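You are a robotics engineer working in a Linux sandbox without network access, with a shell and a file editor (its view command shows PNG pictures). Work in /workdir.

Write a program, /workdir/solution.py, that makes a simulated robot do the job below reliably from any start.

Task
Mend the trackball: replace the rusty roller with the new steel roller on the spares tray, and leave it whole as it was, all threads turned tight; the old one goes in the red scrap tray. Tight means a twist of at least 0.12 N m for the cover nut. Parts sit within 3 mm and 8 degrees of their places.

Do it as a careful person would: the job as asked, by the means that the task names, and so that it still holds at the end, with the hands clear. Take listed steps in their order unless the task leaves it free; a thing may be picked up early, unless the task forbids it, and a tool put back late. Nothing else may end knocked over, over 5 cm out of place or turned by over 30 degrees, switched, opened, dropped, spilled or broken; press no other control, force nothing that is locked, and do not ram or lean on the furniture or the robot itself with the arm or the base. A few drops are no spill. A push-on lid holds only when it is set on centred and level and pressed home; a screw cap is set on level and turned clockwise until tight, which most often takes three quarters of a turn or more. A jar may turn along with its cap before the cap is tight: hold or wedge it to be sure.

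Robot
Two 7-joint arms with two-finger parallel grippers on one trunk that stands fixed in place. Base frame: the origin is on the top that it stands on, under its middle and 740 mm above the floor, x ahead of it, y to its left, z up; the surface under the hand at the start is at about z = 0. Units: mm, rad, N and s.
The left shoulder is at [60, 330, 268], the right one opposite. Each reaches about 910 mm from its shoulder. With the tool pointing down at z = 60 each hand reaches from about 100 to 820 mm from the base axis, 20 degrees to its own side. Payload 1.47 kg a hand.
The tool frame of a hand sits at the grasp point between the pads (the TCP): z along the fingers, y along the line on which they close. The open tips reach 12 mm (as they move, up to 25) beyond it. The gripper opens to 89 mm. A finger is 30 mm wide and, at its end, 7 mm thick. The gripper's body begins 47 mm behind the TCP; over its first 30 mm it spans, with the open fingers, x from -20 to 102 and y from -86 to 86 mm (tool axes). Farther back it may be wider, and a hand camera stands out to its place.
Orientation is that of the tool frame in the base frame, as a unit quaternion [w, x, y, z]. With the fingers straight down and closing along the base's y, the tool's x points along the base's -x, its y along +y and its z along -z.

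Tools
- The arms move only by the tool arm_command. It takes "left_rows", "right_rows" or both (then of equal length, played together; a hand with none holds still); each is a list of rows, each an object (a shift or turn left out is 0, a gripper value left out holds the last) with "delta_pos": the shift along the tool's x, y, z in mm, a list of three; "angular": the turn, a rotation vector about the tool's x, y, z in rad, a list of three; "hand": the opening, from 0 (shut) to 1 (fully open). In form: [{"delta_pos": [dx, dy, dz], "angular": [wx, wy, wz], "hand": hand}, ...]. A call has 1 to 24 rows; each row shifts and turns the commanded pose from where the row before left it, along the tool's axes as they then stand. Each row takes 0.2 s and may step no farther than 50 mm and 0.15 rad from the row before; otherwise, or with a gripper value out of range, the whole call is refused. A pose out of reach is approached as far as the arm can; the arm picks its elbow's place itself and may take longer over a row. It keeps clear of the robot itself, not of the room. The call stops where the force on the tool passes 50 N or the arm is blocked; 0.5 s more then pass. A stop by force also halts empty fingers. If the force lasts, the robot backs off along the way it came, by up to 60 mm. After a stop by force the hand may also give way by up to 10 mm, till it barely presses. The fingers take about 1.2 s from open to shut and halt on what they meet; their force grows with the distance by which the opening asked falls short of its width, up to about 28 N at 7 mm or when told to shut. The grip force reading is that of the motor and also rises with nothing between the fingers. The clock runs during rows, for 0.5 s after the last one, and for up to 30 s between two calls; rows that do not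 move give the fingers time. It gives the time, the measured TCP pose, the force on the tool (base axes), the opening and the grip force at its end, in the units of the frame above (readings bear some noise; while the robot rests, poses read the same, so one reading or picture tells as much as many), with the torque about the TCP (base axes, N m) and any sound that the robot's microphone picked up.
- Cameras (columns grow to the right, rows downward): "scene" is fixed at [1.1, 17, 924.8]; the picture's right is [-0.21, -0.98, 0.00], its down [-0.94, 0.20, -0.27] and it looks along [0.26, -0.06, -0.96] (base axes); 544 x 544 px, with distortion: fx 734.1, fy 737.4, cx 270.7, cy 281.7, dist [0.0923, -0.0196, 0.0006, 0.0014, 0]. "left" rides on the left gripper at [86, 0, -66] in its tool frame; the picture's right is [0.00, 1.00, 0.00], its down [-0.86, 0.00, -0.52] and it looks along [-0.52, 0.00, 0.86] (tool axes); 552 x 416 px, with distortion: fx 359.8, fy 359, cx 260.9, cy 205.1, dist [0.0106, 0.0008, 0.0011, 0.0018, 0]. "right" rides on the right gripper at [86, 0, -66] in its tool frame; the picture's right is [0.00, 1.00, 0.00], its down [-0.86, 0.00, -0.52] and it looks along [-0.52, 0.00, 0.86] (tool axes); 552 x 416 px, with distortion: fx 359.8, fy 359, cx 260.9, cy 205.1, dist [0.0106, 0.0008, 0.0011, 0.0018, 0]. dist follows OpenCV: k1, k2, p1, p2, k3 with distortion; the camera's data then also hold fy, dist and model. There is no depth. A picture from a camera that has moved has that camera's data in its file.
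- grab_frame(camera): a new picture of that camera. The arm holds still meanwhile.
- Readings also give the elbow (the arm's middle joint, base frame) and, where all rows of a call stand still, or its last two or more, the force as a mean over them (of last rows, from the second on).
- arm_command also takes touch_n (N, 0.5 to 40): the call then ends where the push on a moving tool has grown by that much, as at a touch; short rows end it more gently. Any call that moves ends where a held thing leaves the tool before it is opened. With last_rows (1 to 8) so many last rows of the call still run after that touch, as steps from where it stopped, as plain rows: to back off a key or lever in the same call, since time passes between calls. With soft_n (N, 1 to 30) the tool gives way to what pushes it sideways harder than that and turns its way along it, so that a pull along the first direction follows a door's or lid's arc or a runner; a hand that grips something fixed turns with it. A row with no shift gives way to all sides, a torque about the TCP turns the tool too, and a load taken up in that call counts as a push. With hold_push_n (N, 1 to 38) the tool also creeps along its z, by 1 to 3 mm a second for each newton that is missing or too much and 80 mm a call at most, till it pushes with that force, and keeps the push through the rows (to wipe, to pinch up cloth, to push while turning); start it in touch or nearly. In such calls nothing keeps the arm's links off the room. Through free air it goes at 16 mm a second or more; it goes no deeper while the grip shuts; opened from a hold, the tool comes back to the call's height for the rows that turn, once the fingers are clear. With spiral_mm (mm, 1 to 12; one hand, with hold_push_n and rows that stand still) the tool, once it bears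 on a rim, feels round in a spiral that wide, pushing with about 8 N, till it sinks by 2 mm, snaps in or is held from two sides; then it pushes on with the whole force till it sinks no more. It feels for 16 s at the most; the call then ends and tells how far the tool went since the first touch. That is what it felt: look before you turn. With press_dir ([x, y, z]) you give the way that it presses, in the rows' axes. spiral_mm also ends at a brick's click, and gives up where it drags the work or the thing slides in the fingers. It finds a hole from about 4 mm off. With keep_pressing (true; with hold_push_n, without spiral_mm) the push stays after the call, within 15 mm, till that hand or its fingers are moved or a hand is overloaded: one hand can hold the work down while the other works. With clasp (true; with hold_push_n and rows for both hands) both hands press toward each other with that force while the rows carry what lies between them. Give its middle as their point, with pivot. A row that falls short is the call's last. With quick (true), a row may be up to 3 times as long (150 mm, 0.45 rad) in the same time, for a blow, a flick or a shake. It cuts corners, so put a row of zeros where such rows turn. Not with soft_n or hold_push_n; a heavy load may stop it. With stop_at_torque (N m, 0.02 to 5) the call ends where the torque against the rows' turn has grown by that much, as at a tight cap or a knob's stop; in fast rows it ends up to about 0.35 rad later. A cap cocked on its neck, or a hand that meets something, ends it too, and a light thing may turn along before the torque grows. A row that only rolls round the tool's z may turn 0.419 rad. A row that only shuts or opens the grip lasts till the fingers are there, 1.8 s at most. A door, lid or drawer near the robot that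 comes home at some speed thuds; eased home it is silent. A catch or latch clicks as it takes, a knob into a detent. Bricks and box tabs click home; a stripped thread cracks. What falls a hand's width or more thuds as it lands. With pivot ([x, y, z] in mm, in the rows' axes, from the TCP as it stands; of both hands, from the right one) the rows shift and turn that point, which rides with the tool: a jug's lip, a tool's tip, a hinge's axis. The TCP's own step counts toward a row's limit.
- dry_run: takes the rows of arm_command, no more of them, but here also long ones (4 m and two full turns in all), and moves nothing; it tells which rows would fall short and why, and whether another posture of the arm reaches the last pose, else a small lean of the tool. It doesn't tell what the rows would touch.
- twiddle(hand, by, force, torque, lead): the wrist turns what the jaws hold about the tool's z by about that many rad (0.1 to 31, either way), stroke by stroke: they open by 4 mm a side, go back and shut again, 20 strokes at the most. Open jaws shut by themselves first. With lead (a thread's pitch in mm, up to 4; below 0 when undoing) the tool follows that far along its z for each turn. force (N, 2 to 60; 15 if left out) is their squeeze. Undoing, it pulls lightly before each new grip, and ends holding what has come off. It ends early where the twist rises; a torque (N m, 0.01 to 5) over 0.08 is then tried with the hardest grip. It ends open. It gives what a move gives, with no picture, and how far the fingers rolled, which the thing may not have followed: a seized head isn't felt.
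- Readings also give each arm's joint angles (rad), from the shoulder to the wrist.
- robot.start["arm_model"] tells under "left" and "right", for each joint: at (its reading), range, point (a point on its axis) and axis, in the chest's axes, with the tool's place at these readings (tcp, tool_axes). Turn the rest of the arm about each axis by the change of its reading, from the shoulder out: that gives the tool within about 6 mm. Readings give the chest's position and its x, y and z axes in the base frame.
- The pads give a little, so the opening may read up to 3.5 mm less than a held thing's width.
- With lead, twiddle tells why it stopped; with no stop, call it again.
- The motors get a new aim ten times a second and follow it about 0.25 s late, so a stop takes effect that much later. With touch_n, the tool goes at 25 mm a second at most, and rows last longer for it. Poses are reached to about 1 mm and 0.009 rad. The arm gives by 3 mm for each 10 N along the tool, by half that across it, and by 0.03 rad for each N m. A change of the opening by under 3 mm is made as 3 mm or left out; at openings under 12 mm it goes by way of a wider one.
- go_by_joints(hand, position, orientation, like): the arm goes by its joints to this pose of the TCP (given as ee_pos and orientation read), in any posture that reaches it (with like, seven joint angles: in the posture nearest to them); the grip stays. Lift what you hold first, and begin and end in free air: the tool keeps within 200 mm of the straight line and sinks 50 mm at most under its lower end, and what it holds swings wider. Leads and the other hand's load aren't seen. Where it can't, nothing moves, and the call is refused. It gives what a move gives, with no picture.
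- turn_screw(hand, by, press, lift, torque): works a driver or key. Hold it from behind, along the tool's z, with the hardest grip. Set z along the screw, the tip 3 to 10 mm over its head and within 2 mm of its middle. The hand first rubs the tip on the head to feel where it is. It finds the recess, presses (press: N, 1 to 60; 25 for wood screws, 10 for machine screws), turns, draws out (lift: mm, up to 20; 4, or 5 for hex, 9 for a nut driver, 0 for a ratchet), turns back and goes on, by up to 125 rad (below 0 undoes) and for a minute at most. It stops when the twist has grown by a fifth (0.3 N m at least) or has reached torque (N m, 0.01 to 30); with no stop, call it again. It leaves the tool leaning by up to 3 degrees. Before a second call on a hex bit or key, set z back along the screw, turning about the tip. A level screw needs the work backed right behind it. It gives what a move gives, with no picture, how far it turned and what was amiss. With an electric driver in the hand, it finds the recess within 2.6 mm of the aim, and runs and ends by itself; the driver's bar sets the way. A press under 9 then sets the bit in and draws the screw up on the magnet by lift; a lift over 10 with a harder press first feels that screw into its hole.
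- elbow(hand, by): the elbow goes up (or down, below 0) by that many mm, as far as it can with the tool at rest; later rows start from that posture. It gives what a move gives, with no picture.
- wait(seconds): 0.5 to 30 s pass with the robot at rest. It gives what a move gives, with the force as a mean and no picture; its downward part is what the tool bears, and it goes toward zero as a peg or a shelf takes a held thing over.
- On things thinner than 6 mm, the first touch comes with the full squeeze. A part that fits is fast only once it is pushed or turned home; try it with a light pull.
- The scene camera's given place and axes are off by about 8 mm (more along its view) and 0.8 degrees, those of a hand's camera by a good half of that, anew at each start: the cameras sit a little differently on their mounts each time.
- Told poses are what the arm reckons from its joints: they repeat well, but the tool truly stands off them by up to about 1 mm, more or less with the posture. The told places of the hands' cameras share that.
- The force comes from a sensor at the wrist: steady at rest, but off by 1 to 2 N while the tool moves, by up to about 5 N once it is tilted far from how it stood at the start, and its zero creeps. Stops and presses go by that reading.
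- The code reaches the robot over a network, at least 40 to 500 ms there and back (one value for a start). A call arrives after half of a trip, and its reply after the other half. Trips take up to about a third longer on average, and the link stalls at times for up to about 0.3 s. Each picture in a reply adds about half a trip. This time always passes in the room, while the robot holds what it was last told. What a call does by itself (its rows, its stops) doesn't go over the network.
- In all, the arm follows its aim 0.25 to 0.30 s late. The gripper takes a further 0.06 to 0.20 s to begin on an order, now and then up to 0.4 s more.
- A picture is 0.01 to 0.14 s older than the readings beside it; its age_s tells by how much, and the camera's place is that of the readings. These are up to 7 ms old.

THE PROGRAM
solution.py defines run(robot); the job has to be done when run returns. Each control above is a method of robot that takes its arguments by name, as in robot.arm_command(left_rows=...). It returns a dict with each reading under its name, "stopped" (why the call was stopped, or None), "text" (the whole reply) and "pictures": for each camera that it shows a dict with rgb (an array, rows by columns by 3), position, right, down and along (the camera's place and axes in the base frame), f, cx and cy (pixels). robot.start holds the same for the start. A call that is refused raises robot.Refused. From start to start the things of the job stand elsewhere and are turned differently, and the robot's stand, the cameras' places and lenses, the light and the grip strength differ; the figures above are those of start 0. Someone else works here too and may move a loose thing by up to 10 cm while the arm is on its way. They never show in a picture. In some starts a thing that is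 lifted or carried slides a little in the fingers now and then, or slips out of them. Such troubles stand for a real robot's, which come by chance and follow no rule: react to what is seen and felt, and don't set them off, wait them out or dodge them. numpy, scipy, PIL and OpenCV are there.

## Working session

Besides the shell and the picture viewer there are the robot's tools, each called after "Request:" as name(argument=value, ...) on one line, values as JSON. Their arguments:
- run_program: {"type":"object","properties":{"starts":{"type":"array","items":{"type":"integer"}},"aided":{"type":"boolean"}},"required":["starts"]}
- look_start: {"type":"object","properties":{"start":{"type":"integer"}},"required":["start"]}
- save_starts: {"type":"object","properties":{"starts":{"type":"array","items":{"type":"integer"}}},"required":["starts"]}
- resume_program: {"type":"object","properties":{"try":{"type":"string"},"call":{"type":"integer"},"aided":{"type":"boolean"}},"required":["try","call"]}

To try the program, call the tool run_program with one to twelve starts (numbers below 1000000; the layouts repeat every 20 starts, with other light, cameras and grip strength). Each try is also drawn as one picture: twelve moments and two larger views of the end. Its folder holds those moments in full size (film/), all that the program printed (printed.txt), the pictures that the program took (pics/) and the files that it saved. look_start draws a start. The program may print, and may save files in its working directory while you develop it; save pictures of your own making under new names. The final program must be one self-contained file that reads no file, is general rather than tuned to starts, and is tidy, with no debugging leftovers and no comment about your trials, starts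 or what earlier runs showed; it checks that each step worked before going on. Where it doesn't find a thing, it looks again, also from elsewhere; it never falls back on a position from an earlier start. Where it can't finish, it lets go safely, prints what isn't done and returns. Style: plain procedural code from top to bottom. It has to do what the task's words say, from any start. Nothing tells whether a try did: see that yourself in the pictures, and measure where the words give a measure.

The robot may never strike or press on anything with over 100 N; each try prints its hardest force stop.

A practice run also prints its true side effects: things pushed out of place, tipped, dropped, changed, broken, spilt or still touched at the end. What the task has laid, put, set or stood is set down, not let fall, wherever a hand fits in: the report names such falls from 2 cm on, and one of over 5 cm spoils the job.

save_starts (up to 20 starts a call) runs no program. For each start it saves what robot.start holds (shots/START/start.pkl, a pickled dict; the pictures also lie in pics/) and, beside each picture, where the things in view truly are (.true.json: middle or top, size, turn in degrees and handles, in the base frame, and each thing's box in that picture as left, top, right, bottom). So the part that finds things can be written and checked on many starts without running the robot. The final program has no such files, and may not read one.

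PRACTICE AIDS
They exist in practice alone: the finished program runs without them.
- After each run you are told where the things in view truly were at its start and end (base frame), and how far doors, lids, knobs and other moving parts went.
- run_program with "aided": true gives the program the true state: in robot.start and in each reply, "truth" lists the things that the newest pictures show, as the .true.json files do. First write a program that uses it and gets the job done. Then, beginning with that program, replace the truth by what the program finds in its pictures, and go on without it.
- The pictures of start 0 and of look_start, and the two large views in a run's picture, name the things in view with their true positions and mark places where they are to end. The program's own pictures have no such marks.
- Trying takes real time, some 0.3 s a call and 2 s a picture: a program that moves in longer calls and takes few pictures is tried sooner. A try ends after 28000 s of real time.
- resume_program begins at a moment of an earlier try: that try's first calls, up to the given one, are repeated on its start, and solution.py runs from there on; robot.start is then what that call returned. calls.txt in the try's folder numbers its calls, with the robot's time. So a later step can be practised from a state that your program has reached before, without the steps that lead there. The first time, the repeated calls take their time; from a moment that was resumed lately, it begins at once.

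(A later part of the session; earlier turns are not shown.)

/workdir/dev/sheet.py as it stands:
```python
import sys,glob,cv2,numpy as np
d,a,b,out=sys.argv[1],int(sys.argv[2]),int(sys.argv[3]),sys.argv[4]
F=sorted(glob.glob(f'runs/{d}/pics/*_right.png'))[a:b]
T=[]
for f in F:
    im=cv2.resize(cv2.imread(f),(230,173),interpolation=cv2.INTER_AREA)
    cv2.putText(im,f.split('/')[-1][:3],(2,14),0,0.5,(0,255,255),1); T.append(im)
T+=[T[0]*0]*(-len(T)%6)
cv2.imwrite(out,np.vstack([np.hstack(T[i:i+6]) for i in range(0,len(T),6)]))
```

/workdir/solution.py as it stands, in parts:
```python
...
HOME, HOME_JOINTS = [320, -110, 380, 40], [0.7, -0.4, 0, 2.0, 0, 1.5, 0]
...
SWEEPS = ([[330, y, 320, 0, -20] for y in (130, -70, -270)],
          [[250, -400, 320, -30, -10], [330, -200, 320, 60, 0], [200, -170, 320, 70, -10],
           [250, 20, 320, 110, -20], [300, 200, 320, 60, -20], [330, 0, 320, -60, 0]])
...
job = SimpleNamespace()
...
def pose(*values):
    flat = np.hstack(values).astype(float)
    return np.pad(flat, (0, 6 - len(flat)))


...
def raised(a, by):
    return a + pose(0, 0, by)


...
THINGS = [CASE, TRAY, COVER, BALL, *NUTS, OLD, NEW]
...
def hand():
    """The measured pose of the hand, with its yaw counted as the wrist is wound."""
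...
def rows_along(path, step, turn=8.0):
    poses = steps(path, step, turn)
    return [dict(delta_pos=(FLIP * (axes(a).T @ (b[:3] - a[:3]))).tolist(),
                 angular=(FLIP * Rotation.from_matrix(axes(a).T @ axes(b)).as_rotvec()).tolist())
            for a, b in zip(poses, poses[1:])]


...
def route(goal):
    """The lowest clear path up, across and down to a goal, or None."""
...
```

View /workdir/dev/s108.png

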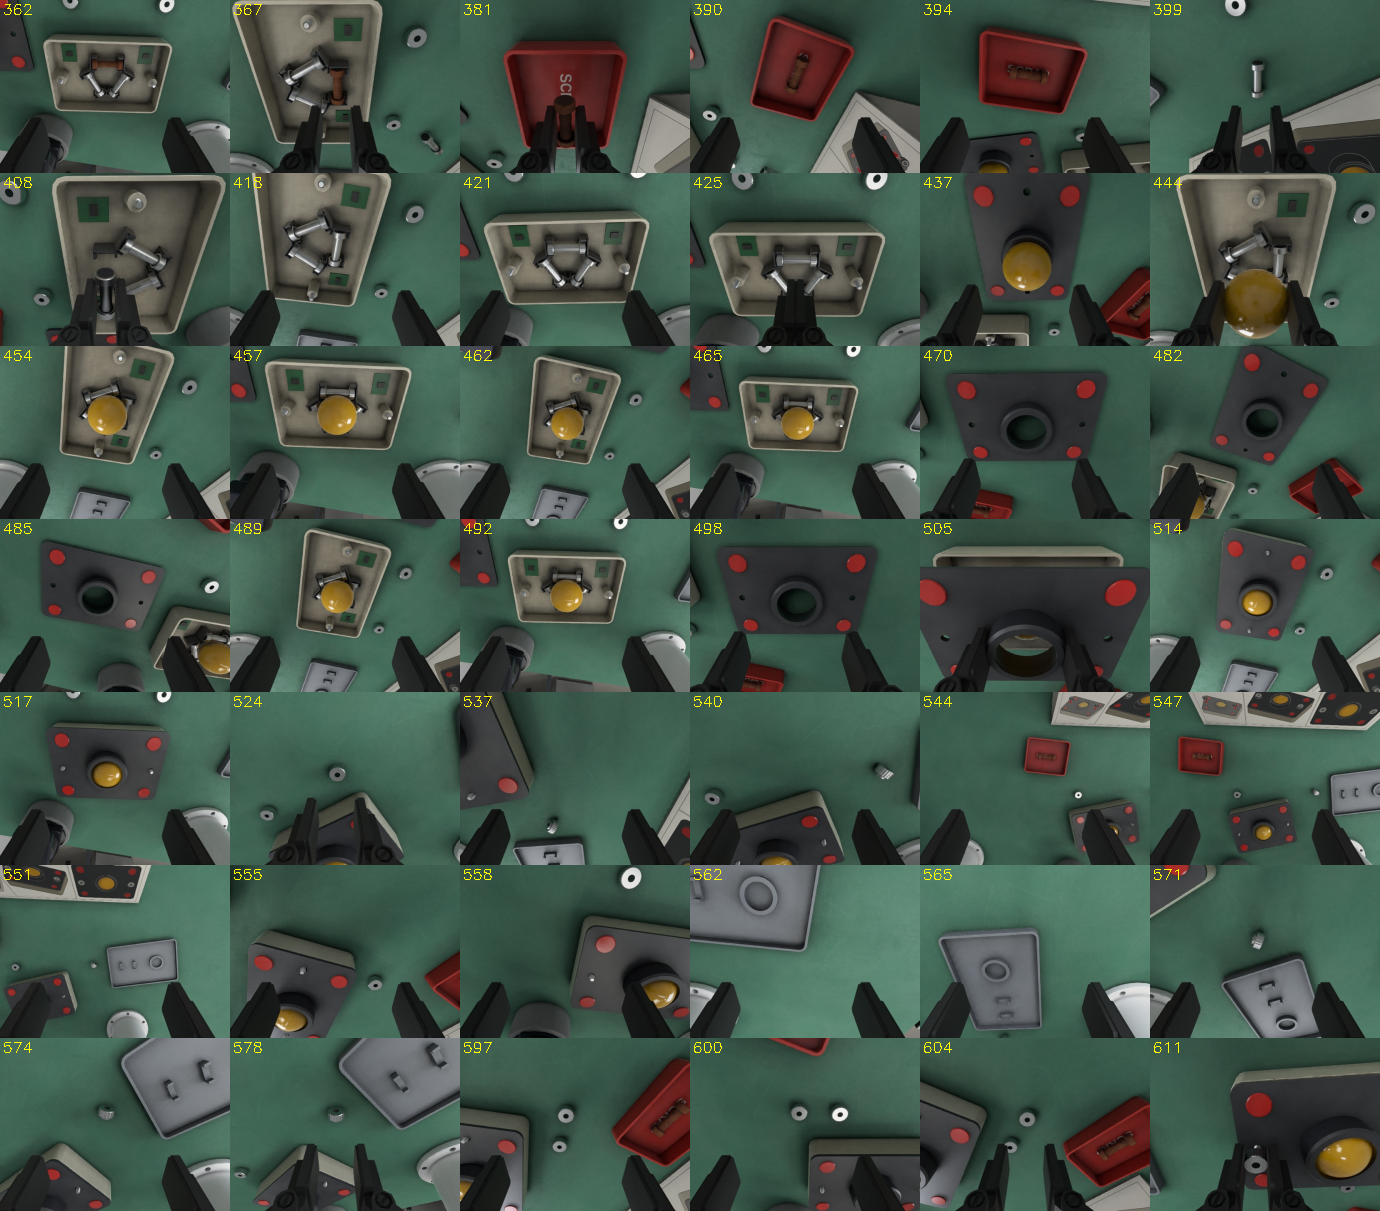

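View /workdir/dev/s107.png

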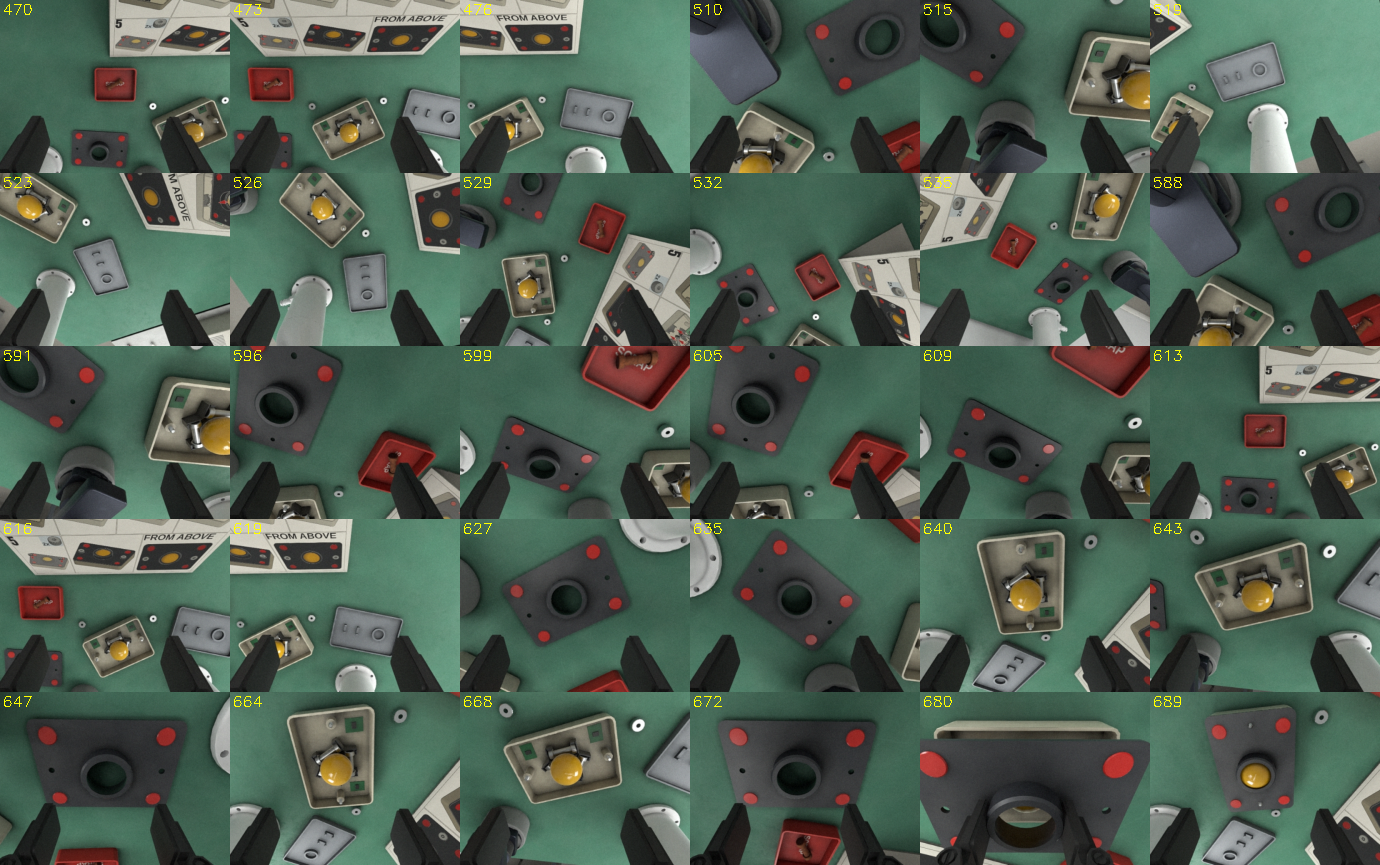

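Request:
run_program(starts=[110,111,112,113,114,115,116,117,118,119])

```text
start 110: the program ran to its end; ended at 939 s after 583 calls; force stops 0; side effects: none; picture: runs/036_start110/film.png
truly, at the start (base frame, mm): trackball case middle [307.0, -37.0, 22.0], turned -102.0 degrees; steel roller middle [159.0, -108.0, 8.0], turned 71.0 degrees; ball middle [307.0, -37.0, 41.0], turned -102.0 degrees; trackball cover middle [307.0, -37.0, 46.0], turned -102.0 degrees; cover nut middle [320.0, 30.0, 44.0], turned -102.0 degrees; cover nut middle [293.0, -103.0, 44.0], turned -102.0 degrees; red scrap tray top [394.0, 163.0, 4.0], turned 88.0 degrees; leaflet middle [565.0, -41.0, 133.0], turned -88.0 degrees; spares tray middle [295.0, -284.0, 8.0], turned -108.0 degrees; scrap tray middle [394.0, 163.0, 12.0], turned -92.0 degrees
truly, at the end (base frame, mm): trackball case middle [305.0, -39.0, 22.0], turned -102.0 degrees; ball middle [305.0, -39.0, 41.0], turned -102.0 degrees; trackball cover middle [305.0, -38.0, 46.0], turned -102.0 degrees; cover nut middle [319.0, 28.0, 44.0], turned -3.0 degrees; cover nut middle [290.0, -105.0, 44.0], turned 121.0 degrees; rusty roller middle [395.0, 166.0, 12.0], turned 88.0 degrees; red scrap tray top [394.0, 163.0, 4.0], turned 88.0 degrees; scrap tray middle [394.0, 163.0, 12.0], turned -92.0 degrees; leaflet middle [565.0, -41.0, 133.0], turned -88.0 degrees
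The trackball is mended.

start 111: the program ran to its end; ended at 48 s after 61 calls; force stops 0; side effects: none; picture: runs/036_start111/film.png
truly, at the start (base frame, mm): trackball case middle [191.0, 77.0, 22.0], turned -34.0 degrees; steel roller middle [238.0, -107.0, 8.0], turned -137.0 degrees; ball middle [191.0, 77.0, 41.0], turned -34.0 degrees; trackball cover middle [191.0, 77.0, 46.0], turned -34.0 degrees; cover nut middle [135.0, 115.0, 44.0], turned -34.0 degrees; cover nut middle [247.0, 38.0, 44.0], turned -34.0 degrees; red scrap tray top [373.0, 175.0, 4.0], turned 88.0 degrees; leaflet middle [552.0, -22.0, 133.0], turned -94.0 degrees; scrap tray middle [373.0, 175.0, 12.0], turned -92.0 degrees
truly, at the end (base frame, mm): trackball case middle [191.0, 77.0, 22.0], turned -34.0 degrees; steel roller middle [238.0, -107.0, 8.0], turned -137.0 degrees; ball middle [191.0, 77.0, 41.0], turned -34.0 degrees; trackball cover middle [191.0, 77.0, 46.0], turned -34.0 degrees; cover nut middle [135.0, 115.0, 44.0], turned -34.0 degrees; cover nut middle [247.0, 38.0, 44.0], turned -34.0 degrees; red scrap tray top [373.0, 175.0, 4.0], turned 88.0 degrees; scrap tray middle [373.0, 175.0, 12.0], turned -92.0 degrees
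get_bearings: there is no way for the arm to get there
get_bearings: there is no way for the arm to get there
get_bearings: there is no way for the arm to get there
get_bearings: there is no way for the arm to get there
get_bearings: there is no way for the arm to get there
get_bearings: there is no way for the arm to get there
Not done: get bearings, take nut off, take nut off, take cover off, take ball out, find rusty roller, scrap old roller, fit new roller, put ball in, put cover on, put nut on, put nut on, put trackball back

start 112: the program ran to its end; ended at 1023 s after 700 calls; force stops 0; side effects: none; picture: runs/036_start112/film.png
truly, at the start (base frame, mm): trackball case middle [188.0, 103.0, 22.0], turned -134.0 degrees; steel roller middle [243.0, -68.0, 8.0], turned -11.0 degrees; ball middle [188.0, 103.0, 41.0], turned -134.0 degrees; trackball cover middle [188.0, 103.0, 46.0], turned -134.0 degrees; cover nut middle [235.0, 152.0, 44.0], turned -134.0 degrees; cover nut middle [140.0, 54.0, 44.0], turned -134.0 degrees; red scrap tray top [365.0, 181.0, 4.0], turned 89.0 degrees; leaflet middle [535.0, 10.0, 133.0], turned -89.0 degrees; scrap tray middle [365.0, 181.0, 12.0], turned -91.0 degrees
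truly, at the end (base frame, mm): trackball case middle [187.0, 99.0, 22.0], turned -134.0 degrees; ball middle [187.0, 99.0, 41.0], turned -131.0 degrees; trackball cover middle [187.0, 100.0, 46.0], turned -134.0 degrees; cover nut middle [234.0, 148.0, 44.0], turned -17.0 degrees; cover nut middle [140.0, 50.0, 44.0], turned -17.0 degrees; rusty roller middle [365.0, 181.0, 12.0], turned -91.0 degrees; red scrap tray top [365.0, 181.0, 4.0], turned 89.0 degrees; scrap tray middle [365.0, 181.0, 12.0], turned -91.0 degrees; leaflet middle [535.0, 10.0, 133.0], turned -89.0 degrees; spares tray middle [252.0, -280.0, 8.0], turned -84.0 degrees
fit_new_roller: the steel roller does not lie as it should
put_nut_on: the grip on the nut missed
The trackball is mended.

start 113: the program ran to its end; ended at 1086 s after 781 calls; force stops 0; side effects: none; picture: runs/036_start113/film.png
truly, at the start (base frame, mm): trackball case middle [213.0, -139.0, 22.0], turned -71.0 degrees; steel roller middle [53.0, -205.0, 8.0], turned -135.0 degrees; ball middle [213.0, -139.0, 41.0], turned -71.0 degrees; trackball cover middle [213.0, -139.0, 46.0], turned -71.0 degrees; cover nut middle [191.0, -75.0, 44.0], turned -71.0 degrees; cover nut middle [235.0, -204.0, 44.0], turned -71.0 degrees; red scrap tray top [259.0, 112.0, 4.0], turned 95.0 degrees; leaflet middle [456.0, -132.0, 133.0], turned -93.0 degrees; scrap tray middle [259.0, 112.0, 12.0], turned -85.0 degrees; spares tray middle [192.0, -361.0, 8.0], turned -89.0 degrees
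truly, at the end (base frame, mm): trackball case middle [212.0, -142.0, 22.0], turned -71.0 degrees; ball middle [212.0, -142.0, 41.0], turned -70.0 degrees; trackball cover middle [213.0, -142.0, 46.0], turned -71.0 degrees; cover nut middle [190.0, -78.0, 44.0], turned 155.0 degrees; cover nut middle [235.0, -206.0, 44.0], turned -65.0 degrees; rusty roller middle [259.0, 112.0, 12.0], turned 95.0 degrees; red scrap tray top [259.0, 112.0, 4.0], turned 95.0 degrees; scrap tray middle [259.0, 112.0, 12.0], turned -85.0 degrees; leaflet middle [456.0, -132.0, 133.0], turned -93.0 degrees; spares tray middle [192.0, -361.0, 8.0], turned -89.0 degrees
take_ball_out: the ball does not lie as it should
The trackball is mended.

start 114: the program ran to its end; ended at 1171 s after 703 calls; force stops 0; side effects: none; picture: runs/036_start114/film.png
truly, at the start (base frame, mm): trackball case middle [156.0, -109.0, 22.0], turned -60.0 degrees; steel roller middle [331.0, -125.0, 8.0], turned -10.0 degrees; ball middle [156.0, -109.0, 41.0], turned -60.0 degrees; trackball cover middle [156.0, -109.0, 46.0], turned -60.0 degrees; cover nut middle [122.0, -50.0, 44.0], turned -60.0 degrees; cover nut middle [190.0, -167.0, 44.0], turned -60.0 degrees; red scrap tray top [343.0, 73.0, 4.0], turned 76.0 degrees; leaflet middle [535.0, -152.0, 133.0], turned -92.0 degrees; scrap tray middle [343.0, 73.0, 12.0], turned -104.0 degrees; spares tray middle [295.0, -365.0, 8.0], turned -94.0 degrees
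truly, at the end (base frame, mm): trackball case middle [156.0, -108.0, 22.0], turned -59.0 degrees; ball middle [156.0, -108.0, 41.0], turned -55.0 degrees; trackball cover middle [156.0, -108.0, 46.0], turned -59.0 degrees; cover nut middle [121.0, -50.0, 44.0], turned 30.0 degrees; cover nut middle [190.0, -167.0, 44.0], turned -111.0 degrees; rusty roller middle [344.0, 70.0, 12.0], turned 106.0 degrees; red scrap tray top [343.0, 73.0, 4.0], turned 76.0 degrees; scrap tray middle [343.0, 73.0, 12.0], turned -104.0 degrees; spares tray middle [295.0, -365.0, 8.0], turned -94.0 degrees; leaflet middle [535.0, -152.0, 133.0], turned -92.0 degrees
take_nut_off: the arm was stopped on its way
The trackball is mended.

start 115: the program ran to its end; ended at 1025 s after 658 calls; force stops 0; side effects: none; picture: runs/036_start115/film.png
truly, at the start (base frame, mm): trackball case middle [212.0, -104.0, 22.0], turned -137.0 degrees; steel roller middle [57.0, -187.0, 8.0], turned -54.0 degrees; ball middle [212.0, -104.0, 41.0], turned -137.0 degrees; trackball cover middle [212.0, -104.0, 46.0], turned -137.0 degrees; cover nut middle [261.0, -58.0, 44.0], turned -137.0 degrees; cover nut middle [162.0, -151.0, 44.0], turned -137.0 degrees; red scrap tray top [346.0, 125.0, 4.0], turned 90.0 degrees; scrap tray middle [346.0, 125.0, 12.0], turned -90.0 degrees; leaflet middle [537.0, -119.0, 133.0], turned -92.0 degrees; spares tray middle [303.0, -367.0, 8.0], turned -80.0 degrees
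truly, at the end (base frame, mm): trackball case middle [211.0, -104.0, 22.0], turned -137.0 degrees; ball middle [211.0, -104.0, 41.0], turned -137.0 degrees; trackball cover middle [212.0, -104.0, 46.0], turned -137.0 degrees; cover nut middle [260.0, -58.0, 44.0], turned 115.0 degrees; cover nut middle [162.0, -151.0, 44.0], turned -132.0 degrees; rusty roller middle [346.0, 129.0, 12.0], turned 89.0 degrees; red scrap tray top [346.0, 125.0, 4.0], turned 90.0 degrees; leaflet middle [537.0, -119.0, 133.0], turned -92.0 degrees; scrap tray middle [346.0, 125.0, 12.0], turned -90.0 degrees; spares tray middle [303.0, -367.0, 8.0], turned -80.0 degrees
The trackball is mended.

start 116: the program ran to its end; ended at 999 s after 630 calls; force stops 0; side effects: none; picture: runs/036_start116/film.png
truly, at the start (base frame, mm): trackball case middle [302.0, -108.0, 22.0], turned -58.0 degrees; steel roller middle [424.0, -259.0, 8.0], turned 132.0 degrees; ball middle [302.0, -108.0, 41.0], turned -58.0 degrees; trackball cover middle [302.0, -108.0, 46.0], turned -58.0 degrees; cover nut middle [266.0, -51.0, 44.0], turned -58.0 degrees; cover nut middle [339.0, -166.0, 44.0], turned -58.0 degrees; red scrap tray top [348.0, 104.0, 4.0], turned 117.0 degrees; scrap tray middle [348.0, 104.0, 12.0], turned -63.0 degrees; leaflet middle [568.0, -144.0, 133.0], turned -87.0 degrees; spares tray middle [245.0, -370.0, 8.0], turned -83.0 degrees
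truly, at the end (base frame, mm): trackball case middle [302.0, -110.0, 22.0], turned -58.0 degrees; ball middle [302.0, -110.0, 41.0], turned -57.0 degrees; trackball cover middle [302.0, -110.0, 46.0], turned -58.0 degrees; cover nut middle [266.0, -52.0, 44.0], turned -169.0 degrees; cover nut middle [338.0, -167.0, 44.0], turned -177.0 degrees; rusty roller middle [348.0, 103.0, 12.0], turned -63.0 degrees; red scrap tray top [348.0, 104.0, 4.0], turned 117.0 degrees; scrap tray middle [348.0, 104.0, 12.0], turned -63.0 degrees; leaflet middle [568.0, -144.0, 133.0], turned -87.0 degrees; spares tray middle [245.0, -370.0, 8.0], turned -83.0 degrees
put_nut_on: the grip on the nut missed
The trackball is mended.

start 117: the program ran to its end; ended at 963 s after 627 calls; force stops 0; side effects: none; picture: runs/036_start117/film.png
truly, at the start (base frame, mm): trackball case middle [193.0, -116.0, 22.0], turned -123.0 degrees; steel roller middle [331.0, -195.0, 8.0], turned -174.0 degrees; ball middle [193.0, -116.0, 41.0], turned -123.0 degrees; trackball cover middle [193.0, -116.0, 46.0], turned -123.0 degrees; cover nut middle [230.0, -59.0, 44.0], turned -123.0 degrees; cover nut middle [156.0, -173.0, 44.0], turned -123.0 degrees; red scrap tray top [382.0, 46.0, 4.0], turned 107.0 degrees; leaflet middle [571.0, -137.0, 133.0], turned -91.0 degrees; scrap tray middle [382.0, 46.0, 12.0], turned -73.0 degrees; spares tray middle [306.0, -354.0, 8.0], turned -88.0 degrees
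truly, at the end (base frame, mm): trackball case middle [193.0, -116.0, 22.0], turned -124.0 degrees; ball middle [193.0, -116.0, 41.0], turned -124.0 degrees; trackball cover middle [193.0, -115.0, 46.0], turned -124.0 degrees; cover nut middle [231.0, -60.0, 44.0], turned 30.0 degrees; cover nut middle [155.0, -173.0, 44.0], turned -133.0 degrees; rusty roller middle [381.0, 48.0, 12.0], turned 107.0 degrees; red scrap tray top [382.0, 46.0, 4.0], turned 107.0 degrees; scrap tray middle [382.0, 46.0, 12.0], turned -73.0 degrees; spares tray middle [306.0, -354.0, 8.0], turned -88.0 degrees; leaflet middle [571.0, -137.0, 133.0], turned -91.0 degrees
The trackball is mended.

start 118: the program ran to its end; ended at 1077 s after 620 calls; force stops 0; side effects: none; picture: runs/036_start118/film.png
truly, at the start (base frame, mm): trackball case middle [190.0, -59.0, 22.0], turned -79.0 degrees; steel roller middle [330.0, -195.0, 8.0], turned 53.0 degrees; ball middle [190.0, -59.0, 41.0], turned -79.0 degrees; trackball cover middle [190.0, -59.0, 46.0], turned -79.0 degrees; cover nut middle [177.0, 8.0, 44.0], turned -79.0 degrees; cover nut middle [204.0, -126.0, 44.0], turned -79.0 degrees; red scrap tray top [350.0, 81.0, 4.0], turned 97.0 degrees; scrap tray middle [350.0, 81.0, 12.0], turned -83.0 degrees; leaflet middle [569.0, -148.0, 133.0], turned -88.0 degrees; spares tray middle [277.0, -348.0, 8.0], turned -54.0 degrees
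truly, at the end (base frame, mm): trackball case middle [192.0, -63.0, 22.0], turned -80.0 degrees; ball middle [192.0, -63.0, 41.0], turned -79.0 degrees; trackball cover middle [192.0, -63.0, 46.0], turned -80.0 degrees; cover nut middle [179.0, 4.0, 44.0], turned -172.0 degrees; cover nut middle [204.0, -130.0, 44.0], turned -166.0 degrees; rusty roller middle [349.0, 84.0, 12.0], turned 97.0 degrees; red scrap tray top [350.0, 81.0, 4.0], turned 97.0 degrees; scrap tray middle [350.0, 81.0, 12.0], turned -83.0 degrees; spares tray middle [277.0, -348.0, 8.0], turned -54.0 degrees; leaflet middle [569.0, -148.0, 133.0], turned -88.0 degrees
The trackball is mended.

start 119: the program ran to its end; ended at 1037 s after 635 calls; force stops 0; side effects: none; picture: runs/036_start119/film.png
truly, at the start (base frame, mm): trackball case middle [219.0, -92.0, 22.0], turned -86.0 degrees; ball middle [219.0, -92.0, 41.0], turned -86.0 degrees; trackball cover middle [219.0, -92.0, 46.0], turned -86.0 degrees; cover nut middle [215.0, -24.0, 44.0], turned -86.0 degrees; cover nut middle [224.0, -160.0, 44.0], turned -86.0 degrees; red scrap tray top [357.0, 51.0, 4.0], turned 88.0 degrees; scrap tray middle [357.0, 51.0, 12.0], turned -92.0 degrees; leaflet middle [552.0, -84.0, 133.0], turned -87.0 degrees; spares tray middle [278.0, -365.0, 8.0], turned -91.0 degrees
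truly, at the end (base frame, mm): trackball case middle [217.0, -94.0, 22.0], turned -86.0 degrees; ball middle [217.0, -94.0, 41.0], turned -86.0 degrees; trackball cover middle [218.0, -94.0, 46.0], turned -86.0 degrees; cover nut middle [213.0, -27.0, 44.0], turned 167.0 degrees; cover nut middle [221.0, -162.0, 44.0], turned -88.0 degrees; rusty roller middle [357.0, 54.0, 12.0], turned 88.0 degrees; red scrap tray top [357.0, 51.0, 4.0], turned 88.0 degrees; scrap tray middle [357.0, 51.0, 12.0], turned -92.0 degrees; leaflet middle [552.0, -84.0, 133.0], turned -87.0 degrees; spares tray middle [278.0, -365.0, 8.0], turned -91.0 degrees
put_cover_on: the grip on the cover missed
The trackball is mended.
```

```bash
cd /workdir/runs/036_start111; cat calls.txt | awk '{printf "%s:%s:%s  ", $1,$2,$4}'; echo; ls pics
```

```text
1:0.9:arm_command  2:3.3:go_by_joints  3:5.6:go_by_joints  4:9.2:go_by_joints  5:10.2:arm_command  6:11.1:arm_command  7:11.3:dry_run  8:14.0:arm_command  9:14.2:grab_frame  10:14.4:dry_run  11:16.6:arm_command  12:16.8:grab_frame  13:17.0:dry_run  14:19.2:arm_command  15:19.3:grab_frame  16:24.1:arm_command  17:24.2:dry_run  18:24.4:dry_run  19:24.6:dry_run  20:24.8:dry_run  21:25.0:dry_run  22:30.5:arm_command  23:30.7:grab_frame  24:31.0:dry_run  25:31.1:dry_run  26:31.3:dry_run  27:31.5:dry_run  28:31.7:dry_run  29:31.8:dry_run  30:32.0:dry_run  31:32.2:dry_run  32:32.4:dry_run  33:32.5:dry_run  34:32.7:dry_run  35:32.9:dry_run  36:33.1:dry_run  37:33.3:dry_run  38:33.5:dry_run  39:34.4:arm_command  40:35.3:arm_command  41:35.5:dry_run  42:35.7:dry_run  43:36.6:arm_command  44:37.5:arm_command  45:37.7:dry_run  46:37.9:dry_run  47:38.8:arm_command  48:39.7:arm_command  49:39.9:dry_run  50:40.1:dry_run  51:41.0:arm_command  52:41.9:arm_command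  53:42.1:dry_run  54:42.3:dry_run  55:43.2:arm_command  56:44.1:arm_command  57:44.3:dry_run  58:44.5:dry_run  59:45.4:arm_command  60:46.3:arm_command  61:47.5:arm_command  
000_left.json
000_left.png
000_right.json
000_right.png
000_scene.json
000_scene.png
011_right.json
011_right.png
015_right.json
015_right.png
018_right.json
018_right.png
028_right.json
028_right.png
```

View /workdir/runs/036_start111/film.png

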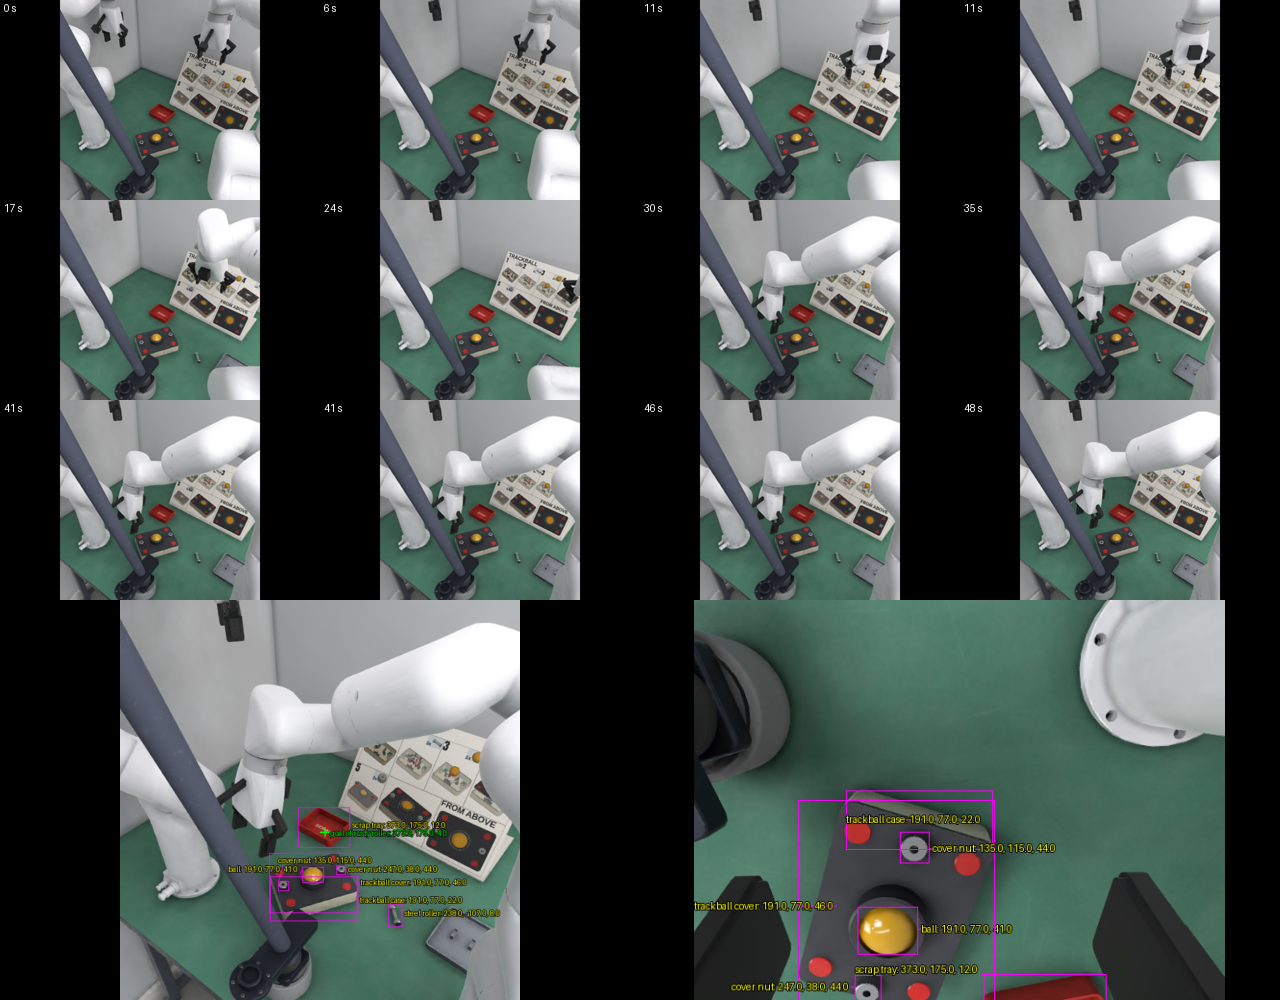

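```bash
cd /workdir; cp solution.py dev/final_v5.py; cat >> solution.py <<'E'

def run(robot):
    job.robot, job.now = robot, robot.start
    job.mount = job.held = job.seat = job.home = None
    job.leaflet = 460, 0, -20
    for thing in THINGS:
        thing.pose, thing.on, thing.sure, thing.misses, thing.doubts = None, None, False, 0, []
    job.now = robot.wait(seconds=0.5)
    print(hand(), job.now['right_joint angles'], job.now['right_elbow'], job.now['left_joint angles'], job.now['left_elbow'], job.now['left_ee_pos'])
    for name, g in (('still', hand()), ('up', raised(hand(), 60)), ('back', hand() + pose(40, -60)), ('home', pose(HOME)), ('s0', pose(SWEEPS[0][0]))):
        path = route(g)
        print(name, [np.round(p) .tolist() for p in path][2:-1])
        print('   ', robot.dry_run(right_rows=rows_along(path, 400, 60) or [{}])['text'][:600])
E
```

```text
(no output)
```

Request:
resume_program(try="036_start111", call=23)

```text
start 111: the program ran to its end; ended at 33 s after 6 calls; force stops 0; side effects: none; picture: runs/037_start111/film.png
truly, at the start (base frame, mm): trackball case middle [191.0, 77.0, 22.0], turned -34.0 degrees; steel roller middle [238.0, -107.0, 8.0], turned -137.0 degrees; ball middle [191.0, 77.0, 41.0], turned -34.0 degrees; trackball cover middle [191.0, 77.0, 46.0], turned -34.0 degrees; cover nut middle [135.0, 115.0, 44.0], turned -34.0 degrees; cover nut middle [247.0, 38.0, 44.0], turned -34.0 degrees; red scrap tray top [373.0, 175.0, 4.0], turned 88.0 degrees; leaflet middle [552.0, -22.0, 133.0], turned -94.0 degrees; scrap tray middle [373.0, 175.0, 12.0], turned -92.0 degrees
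truly, at the end (base frame, mm): trackball case middle [191.0, 77.0, 22.0], turned -34.0 degrees; steel roller middle [238.0, -107.0, 8.0], turned -137.0 degrees; ball middle [191.0, 77.0, 41.0], turned -34.0 degrees; trackball cover middle [191.0, 77.0, 46.0], turned -34.0 degrees; cover nut middle [135.0, 115.0, 44.0], turned -34.0 degrees; cover nut middle [247.0, 38.0, 44.0], turned -34.0 degrees; red scrap tray top [373.0, 175.0, 4.0], turned 88.0 degrees; scrap tray middle [373.0, 175.0, 12.0], turned -92.0 degrees
[ 9.60000000e+01  1.46600000e+02  1.76700000e+02  1.64331271e+02
 -1.50687635e+01  1.01610044e-01] [2.025, 0.089, -0.646, 2.128, 0.389, 0.96, -1.717] [58.9, -255.0, 556.0] [-0.169, -0.637, 0.075, 1.745, 0.052, 2.033, 2.416] [-70.1, 304.1, 535.1] [277.6, 329.2, 509.1]
still [[96.0, 147.0, 177.0, 164.0, -15.0, 0.0]]
    every row is in reach
up [[96.0, 147.0, 237.0, 164.0, -15.0, 0.0]]
    right hand would fall short: row 1 (row 1: the arm would meet the other arm; short by 26.0 mm and 0.0 rad; no clear posture reaches the last pose from here; it does with the tool turned by [0.07, 0.244, 0.0] rad about the base axes)
back [[136.0, 87.0, 177.0, 164.0, -15.0, 0.0]]
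    every row is in reach
home [[320.0, -110.0, 380.0, 40.0, 0.0, 0.0]]
    every row is in reach
s0 [[330.0, 130.0, 320.0, -0.0, -20.0, 0.0]]
    right hand would fall short: row 1, 2, 3 (row 1: the arm would meet the other arm; short by 81.0 mm and 0.838 rad; another posture of the arm reaches the last pose)
```

```bash
cd /workdir; cp dev/final_v5.py solution.py; python dev/sheet.py 035_start100 31 49 dev/s100.png; python dev/sheet.py 036_start112 30 42 dev/s112.png; python dev/sheet.py 036_start113 17 29 dev/s113.png; python -c "
import cv2,numpy as np
cv2.imwrite('dev/s_three.png',np.vstack([cv2.imread(f'dev/s{n}.png') for n in (100,112,113)]))"
```

```text
(no output)
```

View /workdir/dev/s_three.png

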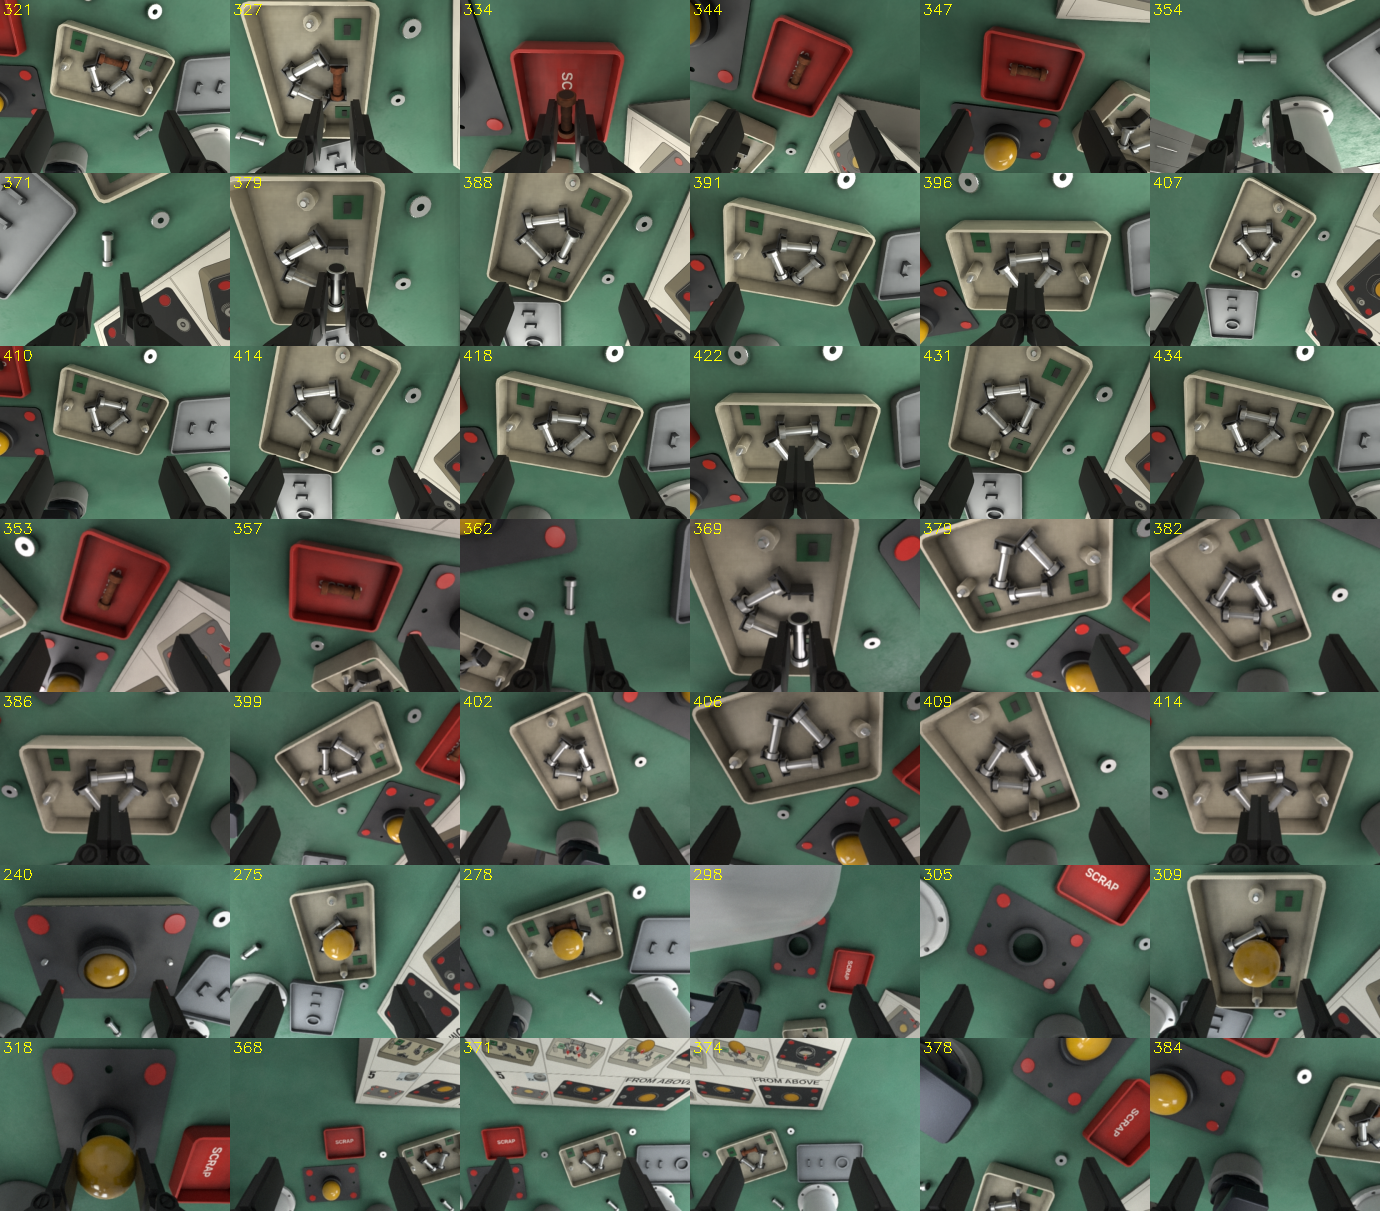

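```bash
cd /workdir && ls && md5sum solution.py dev/final_v5.py && cat build.sh && wc -l src/* && cat src/d_move.py
```

```text
build.sh
dev
old
pics
runs
shots
solution.py
src
src_v1
src_v2
src_v3
src_v4
src_v5
start0
b15c30711734cfda3fd9136cedecead6  solution.py
b15c30711734cfda3fd9136cedecead6  dev/final_v5.py
#!/bin/bash
cd /workdir; cat src/[a-h]_*.py > solution.py
[ "$1" = final ] || cat dev/trace.py >> solution.py
python -c "import solution" && wc -l solution.py
   50 src/a_head.py
   59 src/b_geom.py
  119 src/c_things.py
  176 src/d_move.py
  103 src/e_see.py
  176 src/f_find.py
  271 src/g_handle.py
  338 src/h_task.py
 1292 total
# ---------------------------------------------------------------- moving

def hand():
    """The measured pose of the hand, with its yaw counted as the wrist is wound."""
    w, x, y, z = job.now['right_orientation']
    now = pose_of(job.now['right_ee_pos'], Rotation.from_quat([x, y, z, w]).as_matrix() * FLIP)
    wound = bearing(now) - np.degrees(job.now['right_joint angles'][6])
    now[3] = wound + wrap(now[3] - wound)
    return now


def gap():
    return job.now['right_finger_gap']


def tip_reach():
    """How far the fingertips stand beyond the TCP at the present opening."""
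    return np.interp(gap(), [27, 40, 61, 71, 89], [26, 25.1, 21.8, 19, 13])


def play(rows, **options):
    """Run rows and tell whether they were stopped."""
    for first in range(0, len(rows), 24):
        job.now = job.robot.arm_command(right_rows=rows[first:first + 24], **options)
        if job.now['stopped']:
            return True
    return False


def steps(path, step, turn):
    """Poses along a path, at most step mm and turn degrees apart."""
    poses = [path[0]]
    for a, b in zip(path, path[1:]):
        count = max(np.linalg.norm(b[:3] - a[:3]) / step, np.abs(b[3:] - a[3:]).sum() / turn)
        if count > 1e-6:
            poses.extend(np.linspace(a, b, int(np.ceil(count)) + 1)[1:])
    return np.array(poses)


def rows_along(path, step, turn=8.0):
    poses = steps(path, step, turn)
    return [dict(delta_pos=(FLIP * (axes(a).T @ (b[:3] - a[:3]))).tolist(),
                 angular=(FLIP * Rotation.from_matrix(axes(a).T @ axes(b)).as_rotvec()).tolist())
            for a, b in zip(poses, poses[1:])]


def check_load():
    if job.held and gap() < job.held.widths[0]:
        raise Trouble(f'the {job.held.name} slipped out')


def move(goal, step=20, **options):
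    """Go straight to a pose near by."""
    check_load()
    now = hand()
    goal = pose(goal[:3], now[3] + wrap(goal[3] - now[3]), goal[4:])
    return play(rows_along([now, goal], step) or [{}], **options)


def jaws(opening):
    play([dict(hand=min(1.0, opening / 89))])


def hand_points(loaded=True):
    """Points on the outside of the fingers, the gripper, its camera, the wrist and the load."""
    half = gap() / 2
    fingers = [[x, side * (half + out), z] for x in (-15, 15) for side in (-1, 1)
               for out, z in ((7, -25), (16, 0), (32, 25))]
    body = [[x, side * (half + 42), z] for x in (-22, 30) for side in (-1, 1) for z in (47, 110)]
    camera = [[x, y, z] for x in (65, 104) for y in (-25, 25) for z in (47, 95)]
    wrist = [toward(a) * 55 + [0, 0, z] for a in np.arange(0, 360, 45) for z in (170, 250, 310)]
    load = placed(job.grasp, job.held.underside).tolist() if job.held and loaded else []
    return np.array(fingers + body + camera + wrist + load, float)


def headroom(points):
    """The distance of points from the tall things: the leaflet, the mast and the arms' feet."""
    z = points[..., 2]
    edge, slant, middle = job.leaflet
    ahead = edge + slant * points[..., 1] + 0.36 * np.clip(z, 14, 265) - points[..., 0]
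    ahead = np.maximum(ahead, np.abs(points[..., 1] - middle) - 240)
    mast = distance(points, np.zeros(2)) - np.where(z < 200, 62, 40)
    feet = np.hypot(points[..., 0] - SHOULDER[0], np.abs(points[..., 1]) + SHOULDER[1])
    feet = np.maximum(feet - np.where(z < 20, 66, 58), z - 340)
    return np.minimum(np.maximum(ahead, z - 265), np.minimum(mast, feet))


def wrist_room(poses):
    """How far the arm is from being folded shut at these poses (mm at the wrist)."""
    up = axes(poses)[..., 2]
    arm = poses[..., :3] + 247 * up - SHOULDER
    along = (arm * up).sum(-1)
    across = np.linalg.norm(arm - along[..., None] * up, axis=-1)
    return np.hypot(along, across - 76) - 140


def leeway_at(poses):
    """How far the arm is from its limits, and the hand and its load from tall things (mm or degrees)."""
    wound = np.abs(wrap(poses[..., 3] - bearing(poses)))
    return np.min([headroom(placed(poses, hand_points())).min(-1) - 6, wrist_room(poses),
                   150 - wound, bearing(poses) + 45], axis=0)


def fits(poses):
    return leeway_at(poses) > 0


def clearance(poses):
    """How far the hand is above its travelling height; with a load that is kept low."""
    points = placed(poses, hand_points())
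    return (points[..., 2] - np.maximum(skyline(points), 26 if job.held else 70)).min(-1) - 4


def hovering(goal):
    return raised(goal, max(0, 0.1 - clearance(goal)))


def route(goal):
    """The lowest clear path up, across and down to a goal, or None."""
    now = hand()
    goal = pose(goal[:3], bearing(goal) + wrap(goal[3] - bearing(goal)), goal[4:])
    least = min(0, leeway_at(now)) - 2
    for z in (*range(50, 140, 6), 200, 320):
        start, end = (raised(p, max(0, z - p[2])) for p in (hovering(now), goal))
        middle = pose(MIDDLE, max(start[2], end[2]))
        ways = ([], [pose(middle[:3], (start[3] + end[3]) / 2)],
                [pose(middle[:3], start[3]), pose(middle[:3], end[3])])
        for vias in ways if z > 125 else ways[:1]:
            across = steps([start, *vias, end], 8, 8)
            if leeway_at(across).min() > least and clearance(across).min() > 0:
                return [now, start, *vias, end, goal]
    return None


def in_reach(path):
    return 'short' not in job.robot.dry_run(right_rows=rows_along(path, 400, 60) or [{}])['text']


def go_by_joints(side, goal, joints):
    x, y, z, w = Rotation.from_matrix(axes(goal) * FLIP).as_quat()
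    job.now = job.robot.go_by_joints(hand=side, position=goal[:3].tolist(), orientation=[w, x, y, z], like=joints)


def park_arms():
    """Fold the left arm away, its elbow kept off the side wall, and bring the right one over the work."""
    roll = float(np.copysign(2.5, job.now['left_joint angles'][6]))
    go_by_joints('left', pose(460, 200, 430, np.degrees(roll)), [0, -0.15, 0.28, 1.6, 0, 1.67, roll])
    go_by_joints('left', pose(276, 330, 509, np.degrees(roll)), [-0.3, -0.65, 0.13, 1.75, 0.1, 2.04, roll])
    if job.now['left_ee_pos'][1] < 180:
        raise Trouble('the left arm is in the way')
    go_by_joints('right', pose(HOME), HOME_JOINTS)


def unwind():
    """Bring the arm back to its usual posture, high over the work, if its shoulder has wound up."""
    if abs(job.now['right_joint angles'][2]) > 1.1:
        play(rows_along(route(pose(HOME)) or [hand()], 45))
        if hand()[2] > 250:
            go_by_joints('right', pose(HOME), HOME_JOINTS)


def travel(goals):
    """Go to hover over the first of the goals that can be reached, and return that goal."""
    if not job.held:
        unwind()
    for goal in goals:
        hover = hovering(goal)
        path = route(hover) if fits(np.array([goal, hover])).all() else None
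        if path and in_reach(path + [raised(path[-1], goal[2] - hover[2])]):
            step = 15 if job.held else 45
            if play(rows_along(path[:2], step) + [{}] + rows_along(path[1:], step) + [{}]):
                raise Trouble('the arm was stopped on its way')
            return goal
    raise OutOfReach('there is no way for the arm to get there')
```

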